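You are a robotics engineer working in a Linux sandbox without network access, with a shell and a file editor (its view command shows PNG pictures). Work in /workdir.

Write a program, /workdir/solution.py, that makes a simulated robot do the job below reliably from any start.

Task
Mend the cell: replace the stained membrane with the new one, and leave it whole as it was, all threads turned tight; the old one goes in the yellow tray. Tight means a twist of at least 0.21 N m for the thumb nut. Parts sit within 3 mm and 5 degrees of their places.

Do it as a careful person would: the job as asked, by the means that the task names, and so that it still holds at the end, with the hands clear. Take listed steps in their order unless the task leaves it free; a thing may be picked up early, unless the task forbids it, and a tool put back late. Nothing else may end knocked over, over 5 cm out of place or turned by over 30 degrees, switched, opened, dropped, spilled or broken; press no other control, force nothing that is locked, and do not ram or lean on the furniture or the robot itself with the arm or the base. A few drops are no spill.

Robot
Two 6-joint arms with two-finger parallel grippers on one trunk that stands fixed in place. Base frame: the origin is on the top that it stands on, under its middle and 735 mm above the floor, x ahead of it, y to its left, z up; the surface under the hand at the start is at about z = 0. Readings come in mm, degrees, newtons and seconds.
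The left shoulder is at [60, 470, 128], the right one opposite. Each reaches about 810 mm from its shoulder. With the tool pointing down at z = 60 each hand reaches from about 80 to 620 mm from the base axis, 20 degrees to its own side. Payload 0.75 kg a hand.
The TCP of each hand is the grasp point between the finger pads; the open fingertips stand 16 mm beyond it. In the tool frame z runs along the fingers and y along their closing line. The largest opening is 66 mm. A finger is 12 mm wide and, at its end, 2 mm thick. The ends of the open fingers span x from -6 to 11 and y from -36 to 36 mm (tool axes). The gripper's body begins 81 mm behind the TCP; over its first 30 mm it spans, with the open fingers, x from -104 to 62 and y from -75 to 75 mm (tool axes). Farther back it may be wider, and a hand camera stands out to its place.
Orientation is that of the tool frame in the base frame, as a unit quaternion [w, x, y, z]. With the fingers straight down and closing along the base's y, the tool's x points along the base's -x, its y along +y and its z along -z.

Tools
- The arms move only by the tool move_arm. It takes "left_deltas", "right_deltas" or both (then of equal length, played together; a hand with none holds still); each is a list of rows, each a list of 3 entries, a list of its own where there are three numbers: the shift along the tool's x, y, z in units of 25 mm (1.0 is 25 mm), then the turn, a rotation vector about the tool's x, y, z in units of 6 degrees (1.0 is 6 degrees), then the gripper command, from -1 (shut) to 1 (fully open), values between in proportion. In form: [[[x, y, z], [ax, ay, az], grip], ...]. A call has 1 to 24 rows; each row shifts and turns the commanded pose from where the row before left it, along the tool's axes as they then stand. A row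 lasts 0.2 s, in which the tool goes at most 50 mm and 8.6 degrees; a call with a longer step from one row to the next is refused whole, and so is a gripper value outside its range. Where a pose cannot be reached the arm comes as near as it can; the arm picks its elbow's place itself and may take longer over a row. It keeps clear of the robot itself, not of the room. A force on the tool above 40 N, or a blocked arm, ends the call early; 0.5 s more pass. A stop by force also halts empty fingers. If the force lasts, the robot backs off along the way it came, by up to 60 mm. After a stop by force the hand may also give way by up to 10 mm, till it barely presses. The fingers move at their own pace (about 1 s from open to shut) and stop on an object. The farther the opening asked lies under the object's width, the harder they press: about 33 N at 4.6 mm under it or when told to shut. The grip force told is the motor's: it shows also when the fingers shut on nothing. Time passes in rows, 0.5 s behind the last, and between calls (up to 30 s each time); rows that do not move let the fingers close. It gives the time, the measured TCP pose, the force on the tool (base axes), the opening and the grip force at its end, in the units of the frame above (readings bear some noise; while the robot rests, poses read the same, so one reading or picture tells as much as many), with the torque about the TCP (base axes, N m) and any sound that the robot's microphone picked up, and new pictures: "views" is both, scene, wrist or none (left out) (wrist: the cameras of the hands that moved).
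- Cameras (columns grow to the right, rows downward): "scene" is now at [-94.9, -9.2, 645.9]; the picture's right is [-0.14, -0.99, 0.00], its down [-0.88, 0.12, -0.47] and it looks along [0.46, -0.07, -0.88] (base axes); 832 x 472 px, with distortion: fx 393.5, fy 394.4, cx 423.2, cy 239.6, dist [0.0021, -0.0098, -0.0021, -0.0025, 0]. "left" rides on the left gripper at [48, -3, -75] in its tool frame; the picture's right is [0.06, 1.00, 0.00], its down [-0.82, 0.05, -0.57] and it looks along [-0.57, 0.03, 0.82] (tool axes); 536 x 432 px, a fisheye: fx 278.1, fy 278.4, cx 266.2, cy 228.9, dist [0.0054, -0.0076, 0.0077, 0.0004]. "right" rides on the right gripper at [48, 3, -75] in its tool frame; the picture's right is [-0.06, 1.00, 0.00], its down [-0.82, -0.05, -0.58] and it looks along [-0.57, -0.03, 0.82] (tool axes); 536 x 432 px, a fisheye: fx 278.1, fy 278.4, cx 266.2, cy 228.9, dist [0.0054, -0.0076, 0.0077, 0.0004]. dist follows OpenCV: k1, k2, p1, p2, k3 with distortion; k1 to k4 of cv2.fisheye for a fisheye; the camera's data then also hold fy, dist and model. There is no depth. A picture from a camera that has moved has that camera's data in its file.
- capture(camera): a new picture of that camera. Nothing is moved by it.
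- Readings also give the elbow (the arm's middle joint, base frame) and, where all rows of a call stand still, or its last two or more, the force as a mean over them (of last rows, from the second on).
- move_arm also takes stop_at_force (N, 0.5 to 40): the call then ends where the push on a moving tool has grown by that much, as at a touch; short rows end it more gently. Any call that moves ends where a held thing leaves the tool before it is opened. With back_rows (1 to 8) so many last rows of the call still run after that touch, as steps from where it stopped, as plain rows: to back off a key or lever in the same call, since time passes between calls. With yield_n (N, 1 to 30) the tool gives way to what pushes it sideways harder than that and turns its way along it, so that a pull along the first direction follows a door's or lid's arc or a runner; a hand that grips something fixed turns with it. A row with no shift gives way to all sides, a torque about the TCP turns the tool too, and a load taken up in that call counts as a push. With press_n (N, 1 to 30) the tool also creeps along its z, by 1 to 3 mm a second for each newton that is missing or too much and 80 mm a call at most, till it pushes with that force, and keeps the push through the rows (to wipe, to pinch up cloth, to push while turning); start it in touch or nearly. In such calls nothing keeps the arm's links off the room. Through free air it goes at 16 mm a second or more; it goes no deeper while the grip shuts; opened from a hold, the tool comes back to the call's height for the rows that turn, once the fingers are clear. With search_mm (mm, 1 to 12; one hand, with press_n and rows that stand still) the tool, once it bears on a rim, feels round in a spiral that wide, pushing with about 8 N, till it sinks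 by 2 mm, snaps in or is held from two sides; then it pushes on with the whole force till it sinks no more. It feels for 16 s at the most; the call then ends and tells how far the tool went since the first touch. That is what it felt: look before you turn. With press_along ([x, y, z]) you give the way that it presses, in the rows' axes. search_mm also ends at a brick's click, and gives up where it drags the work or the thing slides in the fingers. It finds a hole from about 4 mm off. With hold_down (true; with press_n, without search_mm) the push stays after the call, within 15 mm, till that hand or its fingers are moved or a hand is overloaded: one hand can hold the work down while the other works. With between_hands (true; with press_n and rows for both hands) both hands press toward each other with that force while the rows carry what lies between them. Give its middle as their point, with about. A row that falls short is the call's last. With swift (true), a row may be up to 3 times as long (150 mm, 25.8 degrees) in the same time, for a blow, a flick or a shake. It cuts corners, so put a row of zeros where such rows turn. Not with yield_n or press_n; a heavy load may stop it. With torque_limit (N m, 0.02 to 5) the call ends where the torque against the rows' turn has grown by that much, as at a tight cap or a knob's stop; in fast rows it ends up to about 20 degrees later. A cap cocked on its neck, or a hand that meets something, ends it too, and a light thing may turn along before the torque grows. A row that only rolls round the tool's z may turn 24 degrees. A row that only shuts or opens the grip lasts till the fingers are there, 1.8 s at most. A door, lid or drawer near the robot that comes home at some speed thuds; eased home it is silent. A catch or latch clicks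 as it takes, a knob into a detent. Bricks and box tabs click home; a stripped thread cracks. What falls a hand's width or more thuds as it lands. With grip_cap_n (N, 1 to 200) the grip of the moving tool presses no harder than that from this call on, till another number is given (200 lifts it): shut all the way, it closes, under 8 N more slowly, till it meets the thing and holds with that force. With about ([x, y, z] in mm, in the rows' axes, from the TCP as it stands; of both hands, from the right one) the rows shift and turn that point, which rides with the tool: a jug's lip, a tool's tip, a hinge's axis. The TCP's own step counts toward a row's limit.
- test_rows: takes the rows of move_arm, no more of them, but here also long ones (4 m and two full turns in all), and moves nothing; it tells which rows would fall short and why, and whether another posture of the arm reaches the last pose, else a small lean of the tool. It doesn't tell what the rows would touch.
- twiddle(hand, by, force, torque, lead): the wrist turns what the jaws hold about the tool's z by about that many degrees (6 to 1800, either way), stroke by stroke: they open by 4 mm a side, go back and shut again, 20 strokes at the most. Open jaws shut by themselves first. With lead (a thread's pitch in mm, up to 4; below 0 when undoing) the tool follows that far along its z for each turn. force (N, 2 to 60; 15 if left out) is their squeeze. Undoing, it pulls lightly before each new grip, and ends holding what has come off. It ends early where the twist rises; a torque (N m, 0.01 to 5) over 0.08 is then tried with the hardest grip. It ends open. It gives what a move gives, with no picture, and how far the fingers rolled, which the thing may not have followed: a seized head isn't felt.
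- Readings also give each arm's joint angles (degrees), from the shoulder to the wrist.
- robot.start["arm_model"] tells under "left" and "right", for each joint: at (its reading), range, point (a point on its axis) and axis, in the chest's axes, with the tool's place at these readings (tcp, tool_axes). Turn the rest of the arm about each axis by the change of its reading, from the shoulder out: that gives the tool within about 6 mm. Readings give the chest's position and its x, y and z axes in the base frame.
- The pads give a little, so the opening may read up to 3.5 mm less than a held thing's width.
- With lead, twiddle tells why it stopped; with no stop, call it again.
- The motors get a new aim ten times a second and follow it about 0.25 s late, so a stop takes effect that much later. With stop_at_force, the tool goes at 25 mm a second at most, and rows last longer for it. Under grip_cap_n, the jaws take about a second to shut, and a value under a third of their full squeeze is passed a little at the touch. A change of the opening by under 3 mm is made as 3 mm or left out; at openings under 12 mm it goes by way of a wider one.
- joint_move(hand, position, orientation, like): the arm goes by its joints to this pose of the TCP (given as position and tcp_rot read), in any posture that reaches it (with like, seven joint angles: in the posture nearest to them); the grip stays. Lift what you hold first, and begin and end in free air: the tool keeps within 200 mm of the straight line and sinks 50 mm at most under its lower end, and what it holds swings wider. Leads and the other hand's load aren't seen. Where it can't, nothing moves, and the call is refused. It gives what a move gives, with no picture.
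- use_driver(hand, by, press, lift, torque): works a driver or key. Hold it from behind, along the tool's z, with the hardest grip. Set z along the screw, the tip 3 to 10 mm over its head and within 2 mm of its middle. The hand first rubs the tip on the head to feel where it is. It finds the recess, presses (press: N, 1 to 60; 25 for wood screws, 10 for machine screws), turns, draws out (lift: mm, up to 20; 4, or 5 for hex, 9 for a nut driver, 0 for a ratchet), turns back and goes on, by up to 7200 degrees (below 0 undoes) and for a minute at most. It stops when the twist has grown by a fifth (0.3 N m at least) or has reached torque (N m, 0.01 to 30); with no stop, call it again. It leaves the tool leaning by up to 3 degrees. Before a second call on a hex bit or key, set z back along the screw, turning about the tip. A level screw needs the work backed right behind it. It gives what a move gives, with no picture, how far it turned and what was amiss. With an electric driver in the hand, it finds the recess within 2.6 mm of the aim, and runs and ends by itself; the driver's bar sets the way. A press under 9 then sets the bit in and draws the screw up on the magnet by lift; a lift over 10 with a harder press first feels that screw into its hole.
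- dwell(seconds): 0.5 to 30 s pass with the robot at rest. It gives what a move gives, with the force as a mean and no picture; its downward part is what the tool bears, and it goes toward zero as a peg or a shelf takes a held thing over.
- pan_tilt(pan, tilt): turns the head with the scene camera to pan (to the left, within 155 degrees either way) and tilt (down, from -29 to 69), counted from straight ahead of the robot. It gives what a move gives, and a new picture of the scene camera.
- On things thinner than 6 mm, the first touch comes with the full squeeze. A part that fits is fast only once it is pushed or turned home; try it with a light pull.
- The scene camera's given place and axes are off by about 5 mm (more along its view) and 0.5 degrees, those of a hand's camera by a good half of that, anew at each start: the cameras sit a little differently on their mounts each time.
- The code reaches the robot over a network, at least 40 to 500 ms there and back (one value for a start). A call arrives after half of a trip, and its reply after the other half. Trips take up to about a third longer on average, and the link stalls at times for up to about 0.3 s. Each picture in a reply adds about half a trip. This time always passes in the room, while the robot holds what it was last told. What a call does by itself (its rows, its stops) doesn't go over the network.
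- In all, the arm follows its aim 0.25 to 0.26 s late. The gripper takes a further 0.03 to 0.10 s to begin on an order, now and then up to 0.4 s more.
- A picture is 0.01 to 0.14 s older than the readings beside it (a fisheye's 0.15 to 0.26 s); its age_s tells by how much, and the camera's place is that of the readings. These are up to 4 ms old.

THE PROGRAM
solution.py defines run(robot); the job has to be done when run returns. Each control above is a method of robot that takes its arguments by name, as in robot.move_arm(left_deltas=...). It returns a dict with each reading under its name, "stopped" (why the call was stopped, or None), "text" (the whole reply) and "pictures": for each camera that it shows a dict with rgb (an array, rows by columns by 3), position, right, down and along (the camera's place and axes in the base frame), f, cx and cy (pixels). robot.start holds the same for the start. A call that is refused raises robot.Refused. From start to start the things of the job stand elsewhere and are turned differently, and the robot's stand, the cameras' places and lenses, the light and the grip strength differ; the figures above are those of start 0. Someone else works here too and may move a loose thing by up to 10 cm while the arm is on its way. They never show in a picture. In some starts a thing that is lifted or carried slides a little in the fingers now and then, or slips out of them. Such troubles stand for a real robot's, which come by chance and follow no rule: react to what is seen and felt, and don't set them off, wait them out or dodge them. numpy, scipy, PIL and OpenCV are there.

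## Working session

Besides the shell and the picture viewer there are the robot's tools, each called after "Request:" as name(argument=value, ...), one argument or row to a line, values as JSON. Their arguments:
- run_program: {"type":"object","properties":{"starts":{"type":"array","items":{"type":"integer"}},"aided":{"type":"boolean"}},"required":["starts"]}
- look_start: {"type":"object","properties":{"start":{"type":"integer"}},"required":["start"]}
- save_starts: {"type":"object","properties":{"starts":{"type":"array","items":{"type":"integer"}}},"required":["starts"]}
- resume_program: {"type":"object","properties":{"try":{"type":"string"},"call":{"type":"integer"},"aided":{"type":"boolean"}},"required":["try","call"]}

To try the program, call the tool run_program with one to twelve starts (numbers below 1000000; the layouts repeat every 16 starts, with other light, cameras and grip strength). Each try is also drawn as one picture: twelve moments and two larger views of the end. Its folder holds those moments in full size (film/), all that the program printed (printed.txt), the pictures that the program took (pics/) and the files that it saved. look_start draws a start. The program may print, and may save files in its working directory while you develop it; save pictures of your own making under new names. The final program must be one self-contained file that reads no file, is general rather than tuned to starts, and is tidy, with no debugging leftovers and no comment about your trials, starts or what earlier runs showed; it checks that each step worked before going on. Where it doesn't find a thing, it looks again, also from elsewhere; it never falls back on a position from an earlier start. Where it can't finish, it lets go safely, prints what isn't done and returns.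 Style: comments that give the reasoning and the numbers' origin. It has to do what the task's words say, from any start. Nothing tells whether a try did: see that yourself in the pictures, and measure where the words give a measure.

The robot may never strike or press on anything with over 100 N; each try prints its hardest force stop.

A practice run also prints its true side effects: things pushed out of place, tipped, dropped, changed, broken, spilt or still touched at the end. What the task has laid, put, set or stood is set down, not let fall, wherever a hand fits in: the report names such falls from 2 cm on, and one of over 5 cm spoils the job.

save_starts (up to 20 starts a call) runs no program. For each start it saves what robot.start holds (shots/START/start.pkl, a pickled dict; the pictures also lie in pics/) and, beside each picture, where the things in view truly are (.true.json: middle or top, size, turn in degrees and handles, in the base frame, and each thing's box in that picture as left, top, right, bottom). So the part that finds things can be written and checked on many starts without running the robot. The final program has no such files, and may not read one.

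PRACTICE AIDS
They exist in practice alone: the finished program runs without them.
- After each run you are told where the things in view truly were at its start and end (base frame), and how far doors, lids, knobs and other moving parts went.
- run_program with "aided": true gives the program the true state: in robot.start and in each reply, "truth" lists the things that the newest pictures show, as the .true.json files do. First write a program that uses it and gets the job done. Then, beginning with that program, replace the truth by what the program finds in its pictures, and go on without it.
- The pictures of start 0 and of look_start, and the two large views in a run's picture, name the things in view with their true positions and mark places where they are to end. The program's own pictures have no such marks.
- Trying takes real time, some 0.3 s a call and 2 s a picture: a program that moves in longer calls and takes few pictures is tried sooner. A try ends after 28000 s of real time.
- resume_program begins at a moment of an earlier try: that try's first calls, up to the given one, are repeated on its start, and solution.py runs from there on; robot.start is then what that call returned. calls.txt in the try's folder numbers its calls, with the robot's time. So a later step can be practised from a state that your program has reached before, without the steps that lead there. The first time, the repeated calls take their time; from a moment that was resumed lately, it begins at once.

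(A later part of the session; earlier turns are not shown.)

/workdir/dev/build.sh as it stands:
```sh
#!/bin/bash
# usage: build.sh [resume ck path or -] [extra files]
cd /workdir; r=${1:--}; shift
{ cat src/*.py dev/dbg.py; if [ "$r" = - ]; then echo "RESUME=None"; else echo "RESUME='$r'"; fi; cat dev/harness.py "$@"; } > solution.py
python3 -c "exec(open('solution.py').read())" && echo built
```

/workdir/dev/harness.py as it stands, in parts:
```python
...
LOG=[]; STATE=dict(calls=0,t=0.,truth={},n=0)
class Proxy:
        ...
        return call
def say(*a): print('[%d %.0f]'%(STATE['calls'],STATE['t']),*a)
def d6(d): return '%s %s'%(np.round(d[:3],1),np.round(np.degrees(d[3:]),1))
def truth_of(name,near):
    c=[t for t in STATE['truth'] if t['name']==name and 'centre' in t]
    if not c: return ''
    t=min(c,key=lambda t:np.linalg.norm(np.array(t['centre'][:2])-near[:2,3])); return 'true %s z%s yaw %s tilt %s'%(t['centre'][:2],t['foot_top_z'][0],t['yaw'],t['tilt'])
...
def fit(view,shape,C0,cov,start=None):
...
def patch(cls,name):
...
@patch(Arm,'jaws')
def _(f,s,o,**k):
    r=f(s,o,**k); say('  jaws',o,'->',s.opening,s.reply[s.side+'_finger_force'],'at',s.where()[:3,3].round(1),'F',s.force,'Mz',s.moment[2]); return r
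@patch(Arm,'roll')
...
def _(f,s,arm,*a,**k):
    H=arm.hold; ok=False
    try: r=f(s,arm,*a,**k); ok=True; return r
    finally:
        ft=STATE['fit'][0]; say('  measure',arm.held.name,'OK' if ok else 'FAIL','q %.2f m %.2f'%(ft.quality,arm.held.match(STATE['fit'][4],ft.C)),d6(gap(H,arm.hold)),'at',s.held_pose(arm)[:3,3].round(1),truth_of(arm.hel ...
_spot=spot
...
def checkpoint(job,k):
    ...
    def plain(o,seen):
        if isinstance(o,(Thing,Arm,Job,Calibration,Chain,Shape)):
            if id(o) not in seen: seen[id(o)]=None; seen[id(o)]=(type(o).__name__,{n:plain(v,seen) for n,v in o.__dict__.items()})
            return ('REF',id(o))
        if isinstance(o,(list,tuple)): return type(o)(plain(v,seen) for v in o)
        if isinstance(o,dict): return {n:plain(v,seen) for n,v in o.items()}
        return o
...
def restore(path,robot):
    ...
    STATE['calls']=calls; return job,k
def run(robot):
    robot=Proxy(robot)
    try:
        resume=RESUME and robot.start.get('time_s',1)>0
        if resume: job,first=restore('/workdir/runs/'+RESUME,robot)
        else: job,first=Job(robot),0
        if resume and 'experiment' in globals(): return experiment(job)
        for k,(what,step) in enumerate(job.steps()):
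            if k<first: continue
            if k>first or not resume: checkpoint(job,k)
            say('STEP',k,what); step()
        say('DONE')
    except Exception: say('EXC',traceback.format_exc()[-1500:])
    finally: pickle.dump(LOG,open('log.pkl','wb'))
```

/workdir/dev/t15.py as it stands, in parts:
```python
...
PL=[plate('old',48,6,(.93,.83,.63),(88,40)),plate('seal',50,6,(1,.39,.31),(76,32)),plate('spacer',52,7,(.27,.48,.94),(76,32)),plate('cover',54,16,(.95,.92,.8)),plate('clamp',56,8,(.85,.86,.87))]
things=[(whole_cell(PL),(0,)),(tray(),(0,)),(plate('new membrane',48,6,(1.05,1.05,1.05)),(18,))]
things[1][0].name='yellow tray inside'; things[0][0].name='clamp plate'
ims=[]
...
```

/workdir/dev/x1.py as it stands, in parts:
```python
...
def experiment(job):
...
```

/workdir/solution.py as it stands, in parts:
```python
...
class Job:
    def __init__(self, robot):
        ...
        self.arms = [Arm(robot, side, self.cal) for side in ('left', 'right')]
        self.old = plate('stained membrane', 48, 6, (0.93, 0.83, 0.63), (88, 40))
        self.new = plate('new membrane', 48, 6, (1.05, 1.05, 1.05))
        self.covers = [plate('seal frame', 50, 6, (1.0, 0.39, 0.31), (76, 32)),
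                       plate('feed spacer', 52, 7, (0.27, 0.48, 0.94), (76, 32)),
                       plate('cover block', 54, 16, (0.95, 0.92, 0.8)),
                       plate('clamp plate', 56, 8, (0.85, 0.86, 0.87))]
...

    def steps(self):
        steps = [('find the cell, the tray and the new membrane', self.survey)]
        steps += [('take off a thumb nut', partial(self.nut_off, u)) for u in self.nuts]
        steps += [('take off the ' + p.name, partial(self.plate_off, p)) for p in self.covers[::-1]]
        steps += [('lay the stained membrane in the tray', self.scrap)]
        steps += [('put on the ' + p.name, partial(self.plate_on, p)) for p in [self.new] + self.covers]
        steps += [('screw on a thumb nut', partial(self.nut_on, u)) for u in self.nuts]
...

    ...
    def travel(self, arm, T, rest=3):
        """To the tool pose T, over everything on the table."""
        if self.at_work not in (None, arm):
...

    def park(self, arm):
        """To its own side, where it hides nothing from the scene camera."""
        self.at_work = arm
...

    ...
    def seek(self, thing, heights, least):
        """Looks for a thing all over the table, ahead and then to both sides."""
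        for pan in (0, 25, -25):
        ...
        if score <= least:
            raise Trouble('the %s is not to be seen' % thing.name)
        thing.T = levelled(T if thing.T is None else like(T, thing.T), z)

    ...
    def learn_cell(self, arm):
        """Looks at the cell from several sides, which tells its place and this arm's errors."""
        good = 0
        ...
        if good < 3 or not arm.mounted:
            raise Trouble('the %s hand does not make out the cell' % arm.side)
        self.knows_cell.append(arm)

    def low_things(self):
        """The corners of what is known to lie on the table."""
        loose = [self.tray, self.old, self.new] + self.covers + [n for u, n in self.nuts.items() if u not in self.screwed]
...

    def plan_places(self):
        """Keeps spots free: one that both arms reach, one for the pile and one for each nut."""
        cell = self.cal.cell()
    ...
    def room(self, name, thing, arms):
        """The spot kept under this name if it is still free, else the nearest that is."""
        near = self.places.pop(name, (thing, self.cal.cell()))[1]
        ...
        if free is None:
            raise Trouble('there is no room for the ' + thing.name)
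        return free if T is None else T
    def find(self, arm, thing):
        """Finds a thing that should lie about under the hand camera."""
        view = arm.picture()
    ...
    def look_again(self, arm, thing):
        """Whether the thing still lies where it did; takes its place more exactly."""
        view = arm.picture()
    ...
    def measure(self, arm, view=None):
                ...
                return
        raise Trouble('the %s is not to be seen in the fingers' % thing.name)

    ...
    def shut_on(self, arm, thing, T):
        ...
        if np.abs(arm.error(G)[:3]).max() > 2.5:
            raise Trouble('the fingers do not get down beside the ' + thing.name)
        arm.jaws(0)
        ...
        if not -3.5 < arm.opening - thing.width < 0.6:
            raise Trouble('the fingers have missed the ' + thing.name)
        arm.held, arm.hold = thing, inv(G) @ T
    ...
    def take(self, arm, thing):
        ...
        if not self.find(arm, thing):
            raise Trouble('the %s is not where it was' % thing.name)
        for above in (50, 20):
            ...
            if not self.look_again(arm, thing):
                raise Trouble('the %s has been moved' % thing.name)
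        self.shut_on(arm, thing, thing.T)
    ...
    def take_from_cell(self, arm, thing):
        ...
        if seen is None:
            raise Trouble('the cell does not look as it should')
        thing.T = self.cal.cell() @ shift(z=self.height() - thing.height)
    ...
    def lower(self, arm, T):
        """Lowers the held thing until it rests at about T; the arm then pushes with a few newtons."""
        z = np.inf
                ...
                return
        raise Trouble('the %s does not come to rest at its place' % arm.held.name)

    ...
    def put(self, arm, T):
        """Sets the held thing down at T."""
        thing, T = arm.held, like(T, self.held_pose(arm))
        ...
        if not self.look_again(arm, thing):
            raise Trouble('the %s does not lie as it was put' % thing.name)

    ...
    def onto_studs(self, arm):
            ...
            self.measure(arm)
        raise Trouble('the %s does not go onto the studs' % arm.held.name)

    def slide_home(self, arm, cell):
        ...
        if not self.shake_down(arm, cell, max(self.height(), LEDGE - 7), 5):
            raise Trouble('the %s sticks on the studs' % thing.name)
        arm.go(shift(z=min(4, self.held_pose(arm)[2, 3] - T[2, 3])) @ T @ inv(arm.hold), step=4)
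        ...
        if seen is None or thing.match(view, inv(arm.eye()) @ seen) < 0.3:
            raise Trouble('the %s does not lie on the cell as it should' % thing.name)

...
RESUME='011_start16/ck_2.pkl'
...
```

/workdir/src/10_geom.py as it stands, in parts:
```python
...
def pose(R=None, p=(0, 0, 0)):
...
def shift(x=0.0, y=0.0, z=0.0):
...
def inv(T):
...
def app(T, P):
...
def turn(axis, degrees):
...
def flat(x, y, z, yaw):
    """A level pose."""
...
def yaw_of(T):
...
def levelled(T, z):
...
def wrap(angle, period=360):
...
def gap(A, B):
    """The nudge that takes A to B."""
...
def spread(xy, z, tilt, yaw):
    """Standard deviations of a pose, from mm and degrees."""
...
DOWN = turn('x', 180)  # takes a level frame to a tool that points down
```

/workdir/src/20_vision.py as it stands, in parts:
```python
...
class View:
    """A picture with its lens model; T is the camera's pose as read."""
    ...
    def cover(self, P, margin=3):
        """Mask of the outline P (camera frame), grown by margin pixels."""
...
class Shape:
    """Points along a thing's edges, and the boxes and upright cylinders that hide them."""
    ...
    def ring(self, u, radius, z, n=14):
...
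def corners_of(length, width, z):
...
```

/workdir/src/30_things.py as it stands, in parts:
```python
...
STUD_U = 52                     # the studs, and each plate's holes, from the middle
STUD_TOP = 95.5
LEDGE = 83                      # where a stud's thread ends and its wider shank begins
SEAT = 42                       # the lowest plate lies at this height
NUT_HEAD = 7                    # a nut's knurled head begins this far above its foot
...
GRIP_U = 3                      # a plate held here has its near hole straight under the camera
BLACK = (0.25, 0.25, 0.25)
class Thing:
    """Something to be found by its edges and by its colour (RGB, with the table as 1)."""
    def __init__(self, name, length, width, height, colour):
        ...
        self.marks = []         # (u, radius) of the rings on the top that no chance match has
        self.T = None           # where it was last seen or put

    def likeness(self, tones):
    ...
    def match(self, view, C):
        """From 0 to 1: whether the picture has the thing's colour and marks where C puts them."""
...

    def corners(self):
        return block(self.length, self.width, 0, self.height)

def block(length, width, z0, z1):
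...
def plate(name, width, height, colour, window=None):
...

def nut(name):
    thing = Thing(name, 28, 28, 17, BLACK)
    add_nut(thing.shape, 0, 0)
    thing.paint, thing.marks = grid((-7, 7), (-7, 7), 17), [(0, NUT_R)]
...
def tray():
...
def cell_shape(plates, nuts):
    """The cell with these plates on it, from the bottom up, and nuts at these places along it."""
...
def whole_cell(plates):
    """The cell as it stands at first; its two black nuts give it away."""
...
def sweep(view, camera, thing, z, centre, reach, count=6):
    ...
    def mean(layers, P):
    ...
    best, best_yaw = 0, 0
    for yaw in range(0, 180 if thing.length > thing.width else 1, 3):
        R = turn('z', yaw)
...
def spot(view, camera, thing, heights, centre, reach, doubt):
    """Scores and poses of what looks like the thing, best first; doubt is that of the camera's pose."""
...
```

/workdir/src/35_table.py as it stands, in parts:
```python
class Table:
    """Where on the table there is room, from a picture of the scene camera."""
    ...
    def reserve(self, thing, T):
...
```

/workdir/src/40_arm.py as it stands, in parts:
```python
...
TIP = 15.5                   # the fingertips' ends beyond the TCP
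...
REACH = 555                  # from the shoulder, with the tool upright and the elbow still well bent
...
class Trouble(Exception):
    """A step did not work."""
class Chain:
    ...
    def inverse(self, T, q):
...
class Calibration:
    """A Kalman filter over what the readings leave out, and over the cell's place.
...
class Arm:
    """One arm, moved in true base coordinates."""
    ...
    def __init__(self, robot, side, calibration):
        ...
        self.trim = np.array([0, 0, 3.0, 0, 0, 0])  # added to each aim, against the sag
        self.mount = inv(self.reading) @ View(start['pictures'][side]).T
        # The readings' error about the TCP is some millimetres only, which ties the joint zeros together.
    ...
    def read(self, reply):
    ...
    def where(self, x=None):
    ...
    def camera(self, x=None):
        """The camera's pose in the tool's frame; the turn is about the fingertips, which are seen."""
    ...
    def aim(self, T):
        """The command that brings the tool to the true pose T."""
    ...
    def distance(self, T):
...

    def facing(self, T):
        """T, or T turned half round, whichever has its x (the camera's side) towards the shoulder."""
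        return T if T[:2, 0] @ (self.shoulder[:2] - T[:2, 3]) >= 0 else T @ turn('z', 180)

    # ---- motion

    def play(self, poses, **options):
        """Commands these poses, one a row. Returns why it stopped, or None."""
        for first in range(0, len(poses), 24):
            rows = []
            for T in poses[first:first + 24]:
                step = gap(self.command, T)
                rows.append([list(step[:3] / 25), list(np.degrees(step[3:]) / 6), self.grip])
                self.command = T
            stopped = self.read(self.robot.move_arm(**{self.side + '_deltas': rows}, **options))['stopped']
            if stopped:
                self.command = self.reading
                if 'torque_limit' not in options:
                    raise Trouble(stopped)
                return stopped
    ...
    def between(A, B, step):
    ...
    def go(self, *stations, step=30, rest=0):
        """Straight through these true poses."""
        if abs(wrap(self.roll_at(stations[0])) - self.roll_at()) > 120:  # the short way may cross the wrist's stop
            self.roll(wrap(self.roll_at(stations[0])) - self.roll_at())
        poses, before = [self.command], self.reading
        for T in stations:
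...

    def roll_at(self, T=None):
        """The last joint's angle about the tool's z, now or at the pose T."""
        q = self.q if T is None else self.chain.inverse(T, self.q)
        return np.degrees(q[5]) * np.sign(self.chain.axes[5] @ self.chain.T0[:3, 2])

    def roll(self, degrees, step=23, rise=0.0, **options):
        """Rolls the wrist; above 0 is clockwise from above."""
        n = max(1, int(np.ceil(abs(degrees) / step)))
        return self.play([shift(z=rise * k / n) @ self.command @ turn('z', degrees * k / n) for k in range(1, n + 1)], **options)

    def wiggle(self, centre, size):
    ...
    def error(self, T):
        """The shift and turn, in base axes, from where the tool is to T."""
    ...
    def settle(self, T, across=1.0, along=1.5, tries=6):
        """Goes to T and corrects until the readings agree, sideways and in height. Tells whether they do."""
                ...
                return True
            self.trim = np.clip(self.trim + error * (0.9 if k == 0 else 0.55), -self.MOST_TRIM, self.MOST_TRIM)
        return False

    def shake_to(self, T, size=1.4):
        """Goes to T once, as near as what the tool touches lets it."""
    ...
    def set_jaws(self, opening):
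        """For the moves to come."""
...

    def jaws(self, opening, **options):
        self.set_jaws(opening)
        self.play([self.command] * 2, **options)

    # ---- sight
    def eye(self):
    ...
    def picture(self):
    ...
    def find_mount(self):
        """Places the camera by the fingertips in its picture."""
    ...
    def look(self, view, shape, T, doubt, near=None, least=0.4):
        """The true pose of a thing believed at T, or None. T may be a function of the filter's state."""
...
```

```bash
cd /workdir && python3 - <<'E'
p='src/40_arm.py'; s=open(p).read()
a=s.index('    def facing(self, T):'); b=s.index('    # ---- motion')
s=s[:a]+'''    def facing(self, T):
        """T, or T turned half round: whichever has its x, the camera's side, towards this arm."""
        way = (self.shoulder[:2] - T[:2, 3]) / self.distance(T) + [0, self.sign]
        return T if T[:2, 0] @ way >= 0 else T @ turn('z', 180)

    def held_pose(self):
        return self.where() @ self.hold

    def placing(self, T):
        """The tool's pose that has the held thing at T."""
        return T @ inv(self.hold)

'''+s[b:]
s=s.replace('''        if abs(wrap(self.roll_at(stations[0])) - self.roll_at()) > 120:  # the short way may cross the wrist's stop
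            self.roll(wrap(self.roll_at(stations[0])) - self.roll_at())
''','')
s=s.replace('''    def roll(self, degrees, step=23, rise=0.0, **options):
        """Rolls the wrist; above 0 is clockwise from above."""
        n = max(1, int(np.ceil(abs(degrees) / step)))
        return self.play([shift(z=rise * k / n) @ self.command @ turn('z', degrees * k / n) for k in range(1, n + 1)], **options)
''','''    def roll(self, degrees, step=23, rise=0.0, rest=0, **options):
        """Rolls the wrist; above 0 is clockwise from above."""
        n = max(1, int(np.ceil(abs(degrees) / step)))
        poses = [shift(z=rise * k / n) @ self.command @ turn('z', degrees * k / n) for k in range(1, n + 1)]
        return self.play(poses + poses[-1:] * rest, **options)

    def roll_to(self, angle, **options):
        return self.roll(angle - self.roll_at(), **options)

    def rise(self, mm):
        """Moves the command straight up. Returns how far the tool has followed."""
        z = self.where()[2, 3]
        self.play(self.between(self.command, shift(z=mm) @ self.command, 10))
        return self.where()[2, 3] - z
''')
s=s.replace('''    def roll_at(self, T=None):
        """The last joint's angle about the tool's z, now or at the pose T."""
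        q = self.q if T is None else self.chain.inverse(T, self.q)
        return np.degrees(q[5])''','''    def roll_at(self):
        """The last joint's angle about the tool's z."""
        return np.degrees(self.q[5])''')
s=s.replace('''    def jaws(self, opening, **options):
        self.set_jaws(opening)
        self.play([self.command] * 2, **options)
''','''    def jaws(self, opening):
        self.set_jaws(opening)
        self.play([self.command] * 2)

    def grips(self, thing):
        return -3.5 < self.opening - thing.width < 0.6  # the pads give by up to 3.5 mm
''')
s=s.replace('''            stopped = self.read(self.robot.move_arm(**{self.side + '_deltas': rows}, **options))['stopped']
            if stopped:
                self.command = self.reading
                if 'torque_limit' not in options:
                    raise Trouble(stopped)''','''            stopped = self.read(self.robot.move_arm(**{self.side + '_deltas': rows}, **options))['stopped']
            if stopped:
                self.command = self.reading
                if 'torque' not in stopped:
                    raise Trouble(stopped)''')
open(p,'w').write(s)
E
cat > src/50_job.py <<'E'
# ---------------------------------------------------------------- the job

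CLEAR = 114         # fingertips and what they hold travel at this height, over the nuts (102)
PITCH = 1.25        # of the studs' M8 thread
ROLL = 165          # the wrist rolls 175 degrees either way
TIGHT = 0.21        # N m, as the task asks
TWIST = 0.32        # aimed at, as the reading is rough; the fingers slip on the knurl from about 0.4
TRAY_FLOOR = 4
REST_TOP = 18


class Job:
    def __init__(self, robot):
        self.robot, self.cal = robot, Calibration()
        self.arms = [Arm(robot, side, self.cal) for side in ('left', 'right')]
        self.old = plate('stained membrane', 48, 6, (0.93, 0.83, 0.63), (88, 40))
        self.new = plate('new membrane', 48, 6, (1.05, 1.05, 1.05))
        self.covers = [plate('seal frame', 50, 6, (1.0, 0.39, 0.31), (76, 32)),
                       plate('feed spacer', 52, 7, (0.27, 0.48, 0.94), (76, 32)),
                       plate('cover block', 54, 16, (0.95, 0.92, 0.8)),
                       plate('clamp plate', 56, 8, (0.85, 0.86, 0.87))]
        self.nuts = [nut('first thumb nut', STUD_U), nut('second thumb nut', -STUD_U)]
        self.tray = tray()
        self.stack = [self.old] + self.covers   # the plates on the cell, from the bottom up
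        self.screwed = list(self.nuts)          # the nuts on their studs
        self.pile = []                          # the plates laid aside, from the bottom up
        self.rest = None                        # where the new membrane's rest is
        self.places = {}                        # spots kept free: name -> (thing, pose)
        self.scene_fix = np.eye(4)
        self.at_work, self.knows_cell = None, []
        self.astray = None                      # the thing that is not where it was last seen

    def steps(self):
        """Each can be begun again after trouble."""
        steps = [('find the cell, the tray and the new membrane', self.survey)]
        steps += [('take off the ' + n.name, partial(self.nut_off, n)) for n in self.nuts]
        steps += [('take off the ' + p.name, partial(self.plate_off, p)) for p in self.covers[::-1]]
        steps += [('lay the stained membrane in the tray', self.scrap)]
        steps += [('put on the ' + p.name, partial(self.plate_on, p)) for p in [self.new] + self.covers]
        steps += [('screw on the ' + n.name, partial(self.nut_on, n)) for n in self.nuts]
        steps += [('tighten the ' + n.name, partial(self.tighten, n)) for n in self.nuts]
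        steps += [('see that the stained membrane is still in the tray', self.scrap)]
        return steps + [('take the hands away', self.clear)]

    # ---- getting about

    def nearest(self, T):
        return min(self.arms, key=lambda arm: arm.distance(T))

    def arm_for(self, source, goal):
        """An arm that reaches both places, the one nearer to the goal first; or None."""
        arms = sorted(self.arms, key=lambda arm: arm.distance(goal))
        return next((arm for arm in arms if max(arm.distance(source), arm.distance(goal)) < REACH), None)

    def above(self, arm, T):
        """The tool pose T, raised so far that the hand clears everything on the table."""
        under = TIP if arm.held is None else max(TIP, app(arm.hold, arm.held.corners())[:, 2].max())
        return shift(z=max(0, CLEAR + under - T[2, 3])) @ T

    def travel(self, arm, T, rest=3):
        """To the tool pose T, over everything on the table."""
        if self.at_work not in (None, arm):
            self.park(self.at_work)
        self.at_work = arm
        if abs(arm.roll_at()) > 140:  # from here the short way round may cross the wrist's stop
            arm.go(self.above(arm, arm.where()))
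            arm.roll_to(0)
        stations = [T]
        if np.linalg.norm(T[:2, 3] - arm.where()[:2, 3]) > 25:
            a, b = self.above(arm, arm.where()), self.above(arm, T)
            way = b[:2, 3] - a[:2, 3]
            closest = a[:2, 3] + np.clip(-a[:2, 3] @ way / (way @ way), 0, 1) * way
            stations = [a, b, T]
            if np.linalg.norm(closest) < 110:  # round the camera's mast
                stations.insert(1, pose(b[:3, :3], (130, closest[1], b[2, 3])))
        arm.go(*stations, rest=rest)

    def park(self, arm):
        """To its own side, where it hides nothing from the scene camera."""
        self.at_work = arm
        self.travel(arm, flat(200, arm.sign * 330, 270, arm.sign * 110) @ DOWN, rest=0)
        self.at_work = None

    def clear(self):
        if self.at_work:
            self.park(self.at_work)

    # ---- looking

    def scene(self):
        view = View(self.robot.capture(camera='scene')['pictures']['scene'])
        return view, self.scene_fix @ view.T

    def seek(self, thing, heights, least):
        """Looks for a thing all over the table, ahead and then to both sides."""
        for pan in (0, 25, -25):
            view = View(self.robot.pan_tilt(pan=pan, tilt=69)['pictures']['scene'])
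            score, T, z = spot(view, self.scene_fix @ view.T, thing, heights, (200, 0), 420, spread(2, 1, 0.5, 2))[0]
            if score > least:
                break
        if pan:
            self.robot.pan_tilt(pan=0, tilt=69)
        if score <= least:
            raise Trouble('the %s is not to be seen' % thing.name)
        thing.T = levelled(T, z)

    def survey(self):
        for arm in self.arms:
            self.park(arm)
        self.scene_fix, cell = np.eye(4), whole_cell(self.stack)
        self.seek(cell, [0], 0.38)
        self.seek(self.tray, [0], 0.3)
        self.seek(self.new, [REST_TOP, 0], 0.25)
        self.rest = levelled(self.new.T, 0)
        if not self.knows_cell:
            self.cal.x[-3:] = cell.T[0, 3], cell.T[1, 3], yaw_of(cell.T)
        for arm in self.arms:
            if any(arm is self.nearest(self.stud(n)) for n in self.nuts):
                self.learn_cell(arm)
        # The scene camera is off by up to 15 mm, but much alike for all things.
        self.scene_fix = shift(*(self.cal.cell() - cell.T)[:3, 3])
        self.tray.T, self.new.T, self.rest = (self.scene_fix @ T for T in (self.tray.T, self.new.T, self.rest))
        self.plan_places()

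    def stud(self, nut):
        return self.cal.cell() @ shift(nut.u)

    def height(self):
        return SEAT + sum(p.height for p in self.stack)

    def look_at_cell(self, arm, view, doubt=np.zeros(6)):
        return arm.look(view, cell_shape(self.stack, [n.u for n in self.screwed]), self.cal.cell, doubt)

    def learn_cell(self, arm):
        """Looks at the cell from several sides, which tells its place and this arm's errors."""
        arm.set_jaws(66)
        good = 0
        for u, v, z, yaw in 2 * ((40, 0, 185, 0), (70, 0, 135, 0), (40, 40, 135, 30), (40, -30, 150, -30), (15, 0, 135, 0)):
            self.travel(arm, arm.facing(self.cal.cell()) @ flat(u, arm.sign * v, z, arm.sign * yaw) @ DOWN)
            arm.mounted = arm.mounted or arm.find_mount()
            good += self.look_at_cell(arm, arm.picture()) is not None
            if good >= 5 and arm.mounted:
                self.knows_cell.append(arm)
                return
        raise Trouble('the %s hand does not make out the cell' % arm.side)

    def low_things(self):
        """The corners of what is known to lie on the table."""
        away = self.stack + self.screwed + [arm.held for arm in self.arms]
        lying = [t for t in [self.tray, self.old, self.new] + self.covers + self.nuts if t not in away]
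        return [app(t.T, t.corners()) for t in lying] + [app(self.rest, block(110, 70, 0, REST_TOP))]

    def plan_places(self):
        """Keeps spots free: one that both arms reach, one for the pile and one for each nut."""
        cell = self.cal.cell()
        wanted = [('between', self.new, self.arms, cell)]
        if self.arm_for(cell, self.tray.T) and self.arm_for(self.new.T, cell):
            wanted = []
        wanted += [('pile', self.covers[-1], [self.nearest(cell)], cell)]
        wanted += [(n.name, n, [self.nearest(self.stud(n))], self.stud(n)) for n in self.nuts]
        table = Table(*self.scene(), cell, self.low_things())
        for name, thing, arms, near in wanted:
            T = table.room(thing, arms, near)
            if T is not None:
                self.places[name] = thing, T
                table.reserve(thing, T)

    def room(self, name, thing, arms):
        """The spot kept under this name if it is still free, else the nearest that is."""
        near = self.places.pop(name, (thing, self.cal.cell()))[1]
        table = Table(*self.scene(), self.cal.cell(), self.low_things())
        free = table.room(thing, arms, near)
        for other, T in self.places.values():
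            table.reserve(other, T)
        T = table.room(thing, arms, near)
        if free is None:
            raise Trouble('there is no room for the ' + thing.name)
        return free if T is None else T

    def find(self, arm, thing, view):
        """Finds a thing that should lie about under the hand camera."""
        heights = {round(thing.T[2, 3]), 0}
        score, T, z = spot(view, arm.eye(), thing, heights, thing.T[:2, 3], 130, spread(3, 3, 2, 3))[0]
        if score < 0.25:
            return False
        if thing.round:
            T = T @ turn('z', yaw_of(thing.T) - yaw_of(T))
        T = arm.look(view, thing.shape, levelled(T, z), spread(10, 0.3, 0.3, 5), near=T)
        if T is not None:
            thing.T = levelled(T, z)
        return T is not None

    def look_again(self, arm, thing, view):
        """Whether the thing still lies where it did; takes its place more exactly."""
        T = arm.look(view, thing.shape, thing.T, spread(2.5, 0.3, 0.3, 2))
        if T is None or thing.match(view, inv(arm.eye()) @ T) < 0.3:
            return False
        thing.T = levelled(T, thing.T[2, 3])
        return True

    def seen_at(self, arm, thing, T, doubt):
        """The thing's pose if it is to be seen at about T, else None."""
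        view = arm.picture()
        seen = arm.look(view, thing.shape, T, doubt)
        return seen if seen is not None and thing.match(view, inv(arm.eye()) @ seen) > 0.3 else None

    def measure(self, arm):
        """Takes the pose of the held thing in the fingers. Returns the picture with the thing masked out."""
        view, thing = arm.picture(), arm.held
        for scale in (1, 4):
            # The jaws fix it across them, so it can only shift along x and z and turn about y.
            doubt = np.r_[1.5 * scale, 0.7, 1.2 * scale, np.radians([1, 1.5 * scale, 0.7])]
            found = fit(view, thing.shape, inv(arm.camera()) @ arm.hold, np.diag(doubt ** 2))
            if found.quality > 0.4 and thing.match(view, found.C) > 0.3:
                arm.hold = arm.camera() @ found.C
                view.blind |= thing.hides(view, found.C)
                return view
        raise Trouble('the %s is not to be seen in the fingers' % thing.name)

    # ---- taking and putting

    @staticmethod
    def grip_pose(arm, thing, T):
        if thing.round:
            return arm.facing(T) @ shift(z=NUT_HEAD + TIP) @ DOWN
        # The tips stay above whatever the plate lies on.
        return arm.facing(T) @ shift(GRIP_U, 0, max(1.5, thing.height - 10) + TIP) @ DOWN

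    def shut_on(self, arm, thing):
        """Grips the thing from just above it."""
        G = self.grip_pose(arm, thing, thing.T)
        arm.go(shift(z=3) @ G, step=8)
        arm.settle(G, across=2.0, along=0.7, tries=7)
        if np.abs(arm.error(G)[:3]).max() > 2.5:
            raise Trouble('the fingers do not get down beside the ' + thing.name)
        arm.jaws(0)
        if not arm.grips(thing):
            raise Trouble('the fingers have missed the ' + thing.name)
        arm.held, arm.hold = thing, inv(G) @ arm.facing(thing.T)
        arm.hold[[0, 2], 3] = (inv(arm.where()) @ thing.T)[[0, 2], 3]

    def hover(self, arm, thing):
        """Finds the thing with the hand's camera, from straight above where it was."""
        G = self.grip_pose(arm, thing, thing.T)
        self.travel(arm, self.above(arm, shift(z=70) @ G))
        arm.mounted = arm.mounted or arm.find_mount()
        if not self.find(arm, thing, self.measure(arm) if arm.held else arm.picture()):
            self.astray = thing
            raise Trouble('the %s is not where it was' % thing.name)

    def take_from_table(self, arm, thing):
        arm.set_jaws(thing.width + 14)
        self.hover(arm, thing)
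        for above in (50, 20):
            self.travel(arm, shift(z=above) @ self.grip_pose(arm, thing, thing.T))
            if not self.look_again(arm, thing, arm.picture()):
                raise Trouble('the %s has been moved' % thing.name)
        self.shut_on(arm, thing)
        if thing in self.pile:
            self.pile.remove(thing)
        arm.go(shift(z=35) @ arm.where(), step=10, rest=2)

    def take_from_cell(self, arm, thing):
        arm.set_jaws(thing.width + 14)
        for u, z in ((60, 135), (GRIP_U + 10, 125)):
            self.travel(arm, arm.facing(self.cal.cell()) @ shift(u, 0, z) @ DOWN)
            seen = self.look_at_cell(arm, arm.picture())
        if seen is None:
            raise Trouble('the cell does not look as it should')
        thing.T = self.cal.cell() @ shift(z=self.height() - thing.height)
        self.shut_on(arm, thing)
        self.stack.remove(thing)
        arm.go(shift(z=CLEAR - thing.T[2, 3]) @ self.grip_pose(arm, thing, thing.T), step=6, rest=2)

    def fetch(self, thing, goal=None):
        """Returns an arm that holds the thing and reaches the goal."""
        arm = next((arm for arm in self.arms if arm.held is thing), None)
        if arm is None:
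            on_cell = thing in self.stack + self.screwed
            source = thing.T if not on_cell else self.stud(thing) if thing.round else self.cal.cell()
            arm = goal is not None and self.arm_for(source, goal) or self.nearest(source)
            at_cell = on_cell or goal is not None and np.linalg.norm(gap(self.cal.cell(), goal)[:2]) < 60
            if at_cell and arm not in self.knows_cell and arm.distance(self.cal.cell()) < REACH:
                self.learn_cell(arm)
            (self.take_from_table if not on_cell else self.unscrew if thing.round else self.take_from_cell)(arm, thing)
            self.measure(arm)
        if goal is not None and arm.distance(goal) >= REACH and arm is not self.nearest(goal):
            self.put(arm, self.room('between', thing, self.arms))
            return self.fetch(thing, goal)
        return arm

    def lower(self, arm, T):
        """Lowers the held thing until it rests at about T; the arm then pushes with a few newtons."""
        z = np.inf
        for beyond in (1, 4, 7):
            arm.shake_to(arm.placing(shift(z=-beyond) @ T))
            before, z = z, arm.held_pose()[2, 3]
            if before - z < 1.0 and z < T[2, 3] + 3:
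                return
        raise Trouble('the %s does not come to rest at its place' % arm.held.name)

    def release(self, arm, T):
        thing = arm.held
        thing.T = levelled(arm.held_pose(), T[2, 3])
        # The arm's push is taken back first, or the fingers would sink as they open.
        arm.play(arm.between(arm.command, arm.aim(arm.where()), 10))
        arm.jaws(thing.width + 10)
        arm.held = None

    def put(self, arm, T):
        """Sets the held thing down at T."""
        thing, T = arm.held, arm.facing(T)
        self.travel(arm, arm.placing(shift(z=35) @ T))
        self.measure(arm)
        arm.go(arm.placing(shift(z=9) @ T), step=8)
        arm.settle(arm.placing(shift(z=6) @ T), across=2, along=2, tries=3)
        self.lower(arm, T)
        self.release(arm, T)
        arm.go(shift(z=40) @ arm.where(), step=10, rest=3)
        if not self.look_again(arm, thing, arm.picture()):
            raise Trouble('the %s does not lie as it was put' % thing.name)

    # ---- the plates

    def plate_off(self, thing):
        arm = self.fetch(thing, self.pile[-1].T if self.pile else None)
        if self.pile:
            top = self.pile[-1]
            # From beside the pile, as the held plate would hide it.
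            self.travel(arm, self.above(arm, arm.facing(top.T) @ shift(0, -arm.sign * 45) @ DOWN))
            if not self.find(arm, top, self.measure(arm)):
                self.pile = []
        self.put(arm, self.pile[-1].T @ shift(z=self.pile[-1].height) if self.pile else self.room('pile', thing, [arm]))
        self.pile.append(thing)

    def in_tray(self):
        """Whether the stained membrane is seen to lie in the tray."""
        arm = self.nearest(self.tray.T)
        if self.old in self.stack or any(a.held for a in self.arms) or np.linalg.norm(gap(self.tray.T, self.old.T)[:2]) > 60:
            return False
        self.hover(arm, self.tray)
        self.old.T = self.tray.T @ shift(z=TRAY_FLOOR)
        self.hover(arm, self.old)
        return (np.abs(app(inv(self.tray.T) @ self.old.T, self.old.corners())) < [92, 52, 14]).all()

    def scrap(self):
        if not self.in_tray():
            arm = self.fetch(self.old, self.tray.T)
            self.hover(arm, self.tray)
            self.put(arm, self.tray.T @ shift(z=TRAY_FLOOR))

    def plate_on(self, thing):
        if thing in self.stack:
            return
        arm = self.fetch(thing, self.cal.cell())
        self.slide_home(arm, self.onto_studs(arm))

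    def sight_studs(self, arm):
        """Measures the held thing and, past it or through its hole, the cell. Returns the cell's pose."""
        # The load bends the arm a little further than the filter knows.
        seen = self.look_at_cell(arm, self.measure(arm), spread(0.6, 0.3, 0, 0))
        return self.cal.cell() if seen is None else levelled(seen, 0)

    def shake_down(self, arm, place, z, tries):
        """Shakes the held thing down its studs to the height z, never pushing far beyond where it is."""
        stuck = 0
        while arm.held_pose()[2, 3] > z + 2 and stuck < tries:
            before = arm.held_pose()[2, 3]
            T = arm.placing(place @ shift(z=max(z, before - 7)))
            arm.shake_to(T, 1.4 + 0.4 * stuck)
            stuck = stuck + 1 if arm.held_pose()[2, 3] > before - 1.5 else 0
            arm.correct(arm.error(T) * [0.5, 0.5, 0, 0.5, 0.5, 0.5])
        return arm.held_pose()[2, 3] <= z + 2

    def onto_studs(self, arm):
        cell = arm.facing(self.cal.cell())
        self.travel(arm, arm.placing(cell @ shift(z=CLEAR)))
        self.measure(arm)
        for attempt in range(6):
            arm.settle(arm.placing(cell @ shift(z=STUD_TOP + 7)), across=1.5, along=2, tries=3)
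            cell = arm.facing(self.sight_studs(arm))
            arm.settle(arm.placing(cell @ shift(z=STUD_TOP + 4)), across=0.8, along=2, tries=4)
            if self.shake_down(arm, cell, STUD_TOP - 7, 3):
                return cell
            arm.go(arm.placing(cell @ shift(z=STUD_TOP + 9)), step=6, rest=2)
            self.measure(arm)
        raise Trouble('the %s does not go onto the studs' % arm.held.name)

    def slide_home(self, arm, cell):
        thing, T = arm.held, cell @ shift(z=self.height())
        # A plate that rubs on a stud catches on the ledge where the thread ends.
        if not self.shake_down(arm, cell, max(T[2, 3], LEDGE - 7), 5):
            raise Trouble('the %s sticks on the studs' % thing.name)
        if arm.held_pose()[2, 3] > T[2, 3] + 6:
            arm.go(arm.placing(shift(z=4) @ T), step=4)
        self.lower(arm, T)
        self.release(arm, T)
        arm.go(cell @ shift(GRIP_U, 0, CLEAR + TIP) @ DOWN, step=10, rest=3)
        if self.seen_at(arm, thing, T, spread(0.8, 0.4, 0.3, 0.6)) is None:
            self.astray = thing
            raise Trouble('the %s does not lie on the cell as it should' % thing.name)
        self.stack.append(thing)

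    # ---- the nuts

    def onto_nut(self, arm, thing):
        """Brings the open fingers round the nut on its stud. Returns how high the nut's foot is."""
        arm.set_jaws(42)
        T = self.stud(thing) @ shift(z=self.height() + 3)
        self.travel(arm, shift(z=26) @ self.grip_pose(arm, thing, T))
        T = self.seen_at(arm, thing, T, spread(0.5, 3, 0, 0))
        if T is None:
            raise Trouble('the %s is not to be seen on its stud' % thing.name)
        thing.T = levelled(T, max(T[2, 3], self.height()))
        G = self.grip_pose(arm, thing, shift(z=0.5) @ thing.T)
        arm.go(shift(z=4) @ G, step=8)
        arm.settle(G, across=1.0, along=1.5)
        return thing.T[2, 3]

    def unscrew(self, arm, thing):
        self.onto_nut(arm, thing)
        home = arm.roll_at()
        for stroke in range(12):  # it takes some six turns
            arm.roll_to(ROLL)
            arm.jaws(0)
            if not arm.grips(thing):
                raise Trouble('the fingers have missed the ' + thing.name)
            low = arm.where()[2, 3]
            # Told to rise by 16 mm, the soft arm pulls with some 10 N; only a free nut lets it.
            arm.rise(16)
            arm.roll(-2 * ROLL)
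            if arm.where()[2, 3] > low + 6:
                break
            arm.rise(-16 + PITCH * 2 * ROLL / 360)
            arm.jaws(40)
        else:
            raise Trouble('the %s does not come off' % thing.name)
        self.screwed.remove(thing)
        arm.held, arm.hold = thing, inv(shift(z=NUT_HEAD + TIP - 0.5) @ DOWN)
        arm.rise(12)
        arm.roll_to(home)

    def nut_off(self, thing):
        arm = self.fetch(thing)
        self.put(arm, self.room(thing.name, thing, [arm]))

    def start_thread(self, arm):
        """Sets the held nut on its stud and gives it a turn. Tells whether the thread has taken."""
        thing = arm.held
        # From here the stud shows just beside the nut.
        self.travel(arm, arm.placing(arm.facing(self.stud(thing)) @ shift(-26, 0, CLEAR)))
        stud = arm.facing(self.sight_studs(arm) @ shift(thing.u))
        arm.go(arm.placing(stud @ shift(z=STUD_TOP + 10)))
        arm.settle(arm.placing(stud @ shift(z=STUD_TOP + 4)), across=0.7, along=2, tries=5)
        self.shake_down(arm, stud, STUD_TOP - 4, 3)  # it sinks by 3 mm before the thread begins
        arm.shake_to(arm.placing(stud @ shift(z=STUD_TOP - 6)))
        arm.roll_to(-ROLL)
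        arm.roll_to(ROLL, rise=-PITCH)
        if arm.rise(20) > 5:
            return False
        arm.rise(-20)
        return True

    def run_down(self, arm, thing):
        """Turns the nut between the fingers until it meets the clamp plate."""
        for stroke in range(9):
            arm.jaws(40)
            arm.roll_to(-ROLL)
            arm.jaws(0)
            if not arm.grips(thing):
                raise Trouble('the fingers have missed the ' + thing.name)
            if arm.roll(2 * ROLL, step=14, rise=-PITCH * 2 * ROLL / 360, torque_limit=0.06):
                arm.jaws(40)
                arm.go(self.above(arm, arm.where()), step=10)
                return
        raise Trouble('the %s does not come down' % thing.name)

    def nut_on(self, thing):
        if thing in self.screwed:
            arm = self.nearest(self.stud(thing))
            self.onto_nut(arm, thing)
        else:
            arm = self.fetch(thing, self.stud(thing))
            if not any(self.start_thread(arm) for _ in range(4)):
                raise Trouble('the %s does not take on its stud' % thing.name)
            self.screwed.append(thing)
            arm.held = None
        self.run_down(arm, thing)

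    def tighten(self, thing):
        arm = self.nearest(self.stud(thing))
        if self.onto_nut(arm, thing) > self.height() + 1.5:
            self.run_down(arm, thing)
            raise Trouble('the %s was not down on the clamp plate' % thing.name)
        # The wrist's own friction shows in the torque, so that is felt first, with the fingers open.
        arm.roll(-30)
        friction = []
        for _ in range(4):
            arm.roll(3, rest=2)
            friction.append(arm.moment[2])
        arm.jaws(0)
        twists = [0, 0]
        while len(twists) < 25 and min(twists[-2:]) < TWIST:  # it grows by 0.02 N m a degree
            arm.roll(2, rest=2)
            twists.append(arm.moment[2] - np.mean(friction))
        arm.jaws(40)
        arm.go(self.above(arm, arm.where()), step=10)
        if np.mean(twists[-3:]) < 1.2 * TIGHT:
            raise Trouble('the %s takes a twist of only %.2f N m' % (thing.name, max(twists)))

    # ---- after trouble

    def recover(self):
        """Brings the hand up and finds what has slipped out of it or has been moved."""
        arm = self.at_work
        if arm and arm.held:
            arm.jaws(0)
            if not arm.grips(arm.held):
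                arm.held.T = levelled(arm.held_pose(), 0)
                self.astray, arm.held = arm.held, None
        if arm:
            if not arm.held:
                arm.jaws(min(66, arm.opening + 12))
            arm.go(self.above(arm, arm.where()), step=8, rest=2)
        if self.astray:
            self.trace(self.astray)
            self.astray = None

    def trace(self, thing):
        raise Trouble('lost the ' + thing.name)

    def give_up(self):
        pass


def run(robot):
    job = Job(robot)
    steps = job.steps()
    for k, (what, step) in enumerate(steps):
        for attempt in range(6):
            try:
                if attempt:
                    job.recover()
                step()
                break
            except (Trouble, robot.Refused) as trouble:
                print('Trouble while trying to %s: %s.' % (what, trouble))
        else:
            job.give_up()
            print('Not done: %s.' % '; '.join(what for what, _ in steps[k:]))
            return
    print('The cell is mended.')
E
python3 - <<'E'
p='/workdir/src/30_things.py'; s=open(p).read()
s=s.replace('''        self.T = None           # where it was last seen or put
''','''        self.round = length == width
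        self.T = None           # where it was last seen or put
''')
s=s.replace('''    def corners(self):
''','''    def hides(self, view, C):
        """The pixels that it covers; a plate's near hole leaves some free."""
        hidden, hole = np.zeros_like(view.blind), np.full_like(view.blind, not self.round)
        for z in (0, self.height / 2, self.height):
            rim = Shape()
            rim.ring(STUD_U, 4.6, z)
            hole &= view.cover(app(C, rim.P), 0)
            hidden |= view.cover(app(C, corners_of(self.length, self.width, z)))
        return hidden & ~hole

    def corners(self):
''')
s=s.replace('''def nut(name):
    thing = Thing(name, 28, 28, 17, BLACK)
''','''def nut(name, u):
    thing = Thing(name, 28, 28, 17, BLACK)
    thing.u = u  # its stud's place along the cell
''').replace("if thing.length > thing.width else 1, 3)","if not thing.round else 1, 3)").replace("range(0, 180 if not thing.round else 1, 3)","range(0, 1 if thing.round else 180, 3)")
open(p,'w').write(s)
p='/workdir/src/40_arm.py'; s=open(p).read()
s=s.replace('''            self.trim = np.clip(self.trim + error * (0.9 if k == 0 else 0.55), -self.MOST_TRIM, self.MOST_TRIM)
        return False
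''','''            self.correct(error * (0.9 if k == 0 else 0.55))
        return False

    def correct(self, error):
        self.trim = np.clip(self.trim + error, -self.MOST_TRIM, self.MOST_TRIM)
''')
open(p,'w').write(s)
p='/workdir/dev/harness.py'; s=open(p).read()
s=s.replace("s.held_pose(arm)","arm.held_pose()").replace("if t['name']==name and","if t['name'] in name and")
s=s.replace("def _(f,s,o,**k):\n    r=f(s,o,**k)","def _(f,s,o):\n    r=f(s,o)")
a=s.index("def run(robot):")
s=s[:a]+'''@patch(Job,'recover')
def _(f,s):
    say('RECOVER after',STATE.get('last_tb','')); return f(s)
_run,_Job=run,Job
def run(robot):
    global Job
    robot=Proxy(robot)
    try:
        resume=RESUME and robot.start.get('time_s',1)>0
        if resume:
            job,first=restore('/workdir/runs/'+RESUME,robot)
            if 'refresh' in globals(): refresh(job)
            if 'experiment' in globals(): return experiment(job)
        else: job,first=_Job(robot),0
        def wrap_step(k,what,step):
            def g():
                if STATE.get('k')!=k:
                    if k>first or not resume: checkpoint(job,k)
                    say('STEP',k,what)
                STATE['k']=k; step()
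            return g
        steps=[(w,wrap_step(k,w,st)) for k,(w,st) in enumerate(job.steps()) if first<=k<globals().get('LAST',99)]
        class Shim:
            def __init__(s,r): pass
            def steps(s): return steps
            def __getattr__(s,n): return getattr(job,n)
        Job=Shim
        try: _run(robot)
        finally: Job=_Job
    except Exception: say('EXC',traceback.format_exc()[-1500:]); _print('EXC',traceback.format_exc()[-400:])
    finally:
        pickle.dump(LOG,open('log.pkl','wb')); open('log.txt','w').write('\\n'.join(LINES)+'\\n')
'''
s=s.replace("def say(*a): print('[%d %.0f]'%(STATE['calls'],STATE['t']),*a)","""LINES=[]; _print=print
def say(*a): LINES.append(' '.join(['[%d %.0f]'%(STATE['calls'],STATE['t'])]+[str(x) for x in a]))
def print(*a): say('PRINT',*a); _print('[%d %.0f]'%(STATE['calls'],STATE['t']),*a)""")
s=s.replace("(Thing,Arm,Job,Calibration","(Thing,Arm,_Job,Calibration")
open(p,'w').write(s)
E
cd /workdir; grep -n "def like\|like(" src/*.py | head; dev/build.sh
```

```text
src/10_geom.py:48:def like(T, other):
src/20_vision.py:45:        d = np.concatenate([m, np.ones_like(m[..., :1])], -1)
src/20_vision.py:88:        P = app(inv(camera), np.stack([X, Y, np.full_like(X, z)], -1))
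src/30_things.py:28:    def likeness(self, tones):
src/30_things.py:49:        hidden, hole = np.zeros_like(view.blind), np.full_like(view.blind, not self.round)
built
```

```bash
cd /workdir && python3 - <<'E'
p='src/50_job.py'; s=open(p).read()
def rep(a,b):
    global s
    assert s.count(a)==1,(s.count(a),a); s=s.replace(a,b)
def between(a,b,new):
    global s
    i=s.index(a); j=s.index(b,i); s=s[:i]+new+s[j:]
between('    def arm_for(','    def above(','''    def arm_for(self, source, goal):
        """The arm to take up a thing that is to go to the goal: the one nearer to that, if it reaches."""
        arm = self.nearest(goal)
        return arm if arm.distance(source) < REACH else self.nearest(source)

''')
rep('''        if self.arm_for(cell, self.tray.T) and self.arm_for(self.new.T, cell):
''','''        if all(self.arm_for(a, b).distance(b) < REACH for a, b in ((cell, self.tray.T), (self.new.T, cell))):
''')
rep("        self.pile = []                          # the plates laid aside, from the bottom up\n","")
rep('''        steps += [('take off the ' + p.name, partial(self.plate_off, p)) for p in self.covers[::-1]]
''','''        pile = self.covers[::-1]
        steps += [('take off the ' + p.name, partial(self.plate_off, p, below)) for p, below in zip(pile, [None] + pile)]
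''')
rep('''        if thing in self.pile:
            self.pile.remove(thing)
''','')
between('    def hover(','    def take_from_table','''    def hover(self, arm, thing):
        """Finds the thing with the hand's camera, from above where it was."""
        G = shift(z=70) @ self.grip_pose(arm, thing, thing.T)
        if arm.held:  # from the side, or the load would hide it
            G = min((G @ shift(-25, v) for v in (-90, 90)), key=lambda T: abs(T[0, 3] - 230))
        self.travel(arm, self.above(arm, G))
        arm.mounted = arm.mounted or arm.find_mount()
        if not self.find(arm, thing, self.measure(arm) if arm.held else arm.picture()):
            self.astray = thing
            raise Trouble('the %s is not where it was' % thing.name)

''')
between('    def fetch(','    def lower(','''    def fetch(self, thing, goal=None):
        """Returns an arm that holds the thing and reaches the goal."""
        arm = next((arm for arm in self.arms if arm.held is thing), None)
        if arm is None:
            if thing in self.screwed:
                take, source = self.unscrew, self.stud(thing)
            elif thing in self.stack:
                take, source = self.take_from_cell, self.cal.cell()
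            else:
                take, source = self.take_from_table, thing.T
            arm = self.arm_for(source, source if goal is None else goal)
            if arm not in self.knows_cell and arm.distance(self.cal.cell()) < REACH:
                self.learn_cell(arm)
            take(arm, thing)
            self.measure(arm)
        if goal is not None and arm.distance(goal) >= REACH and arm is not self.nearest(goal):
            self.put(arm, self.room('between', thing, self.arms))
            return self.fetch(thing, goal)
        return arm

''')
between('    def plate_off(','    def in_tray','''    def plate_off(self, thing, below):
        """The plates are piled up, so that they come to hand in the order in which they go back."""
        arm = self.fetch(thing)
        if below and arm.distance(below.T) < REACH + 20:
            self.hover(arm, below)
            self.put(arm, below.T @ shift(z=below.height))
        else:
            self.put(arm, self.room('pile', thing, [arm]))

''')
rep("shift(-26, 0, CLEAR)","shift(-22, 0, CLEAR)")
rep('''        if self.onto_nut(arm, thing) > self.height() + 1.5:
            self.run_down(arm, thing)
            raise Trouble('the %s was not down on the clamp plate' % thing.name)
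''','''        if thing not in self.screwed:
            self.nut_on(thing)
        if self.onto_nut(arm, thing) > self.height() + 3:
            self.unscrew(arm, thing)
            raise Trouble('the %s stuck on its way down' % thing.name)
''')
rep('''        arm.jaws(40)
        arm.go(self.above(arm, arm.where()), step=10)
        if np.mean(twists[-3:]) < 1.2 * TIGHT:
            raise Trouble('the %s takes a twist of only %.2f N m' % (thing.name, max(twists)))
''','''        if np.mean(twists[-3:]) < 1.2 * TIGHT:
            self.run_down(arm, thing)
            raise Trouble('the %s took a twist of only %.2f N m' % (thing.name, max(twists)))
        arm.jaws(40)
        arm.go(self.above(arm, arm.where()), step=10)
''')
open(p,'w').write(s)
E
dev/build.sh
```

```text
built
```

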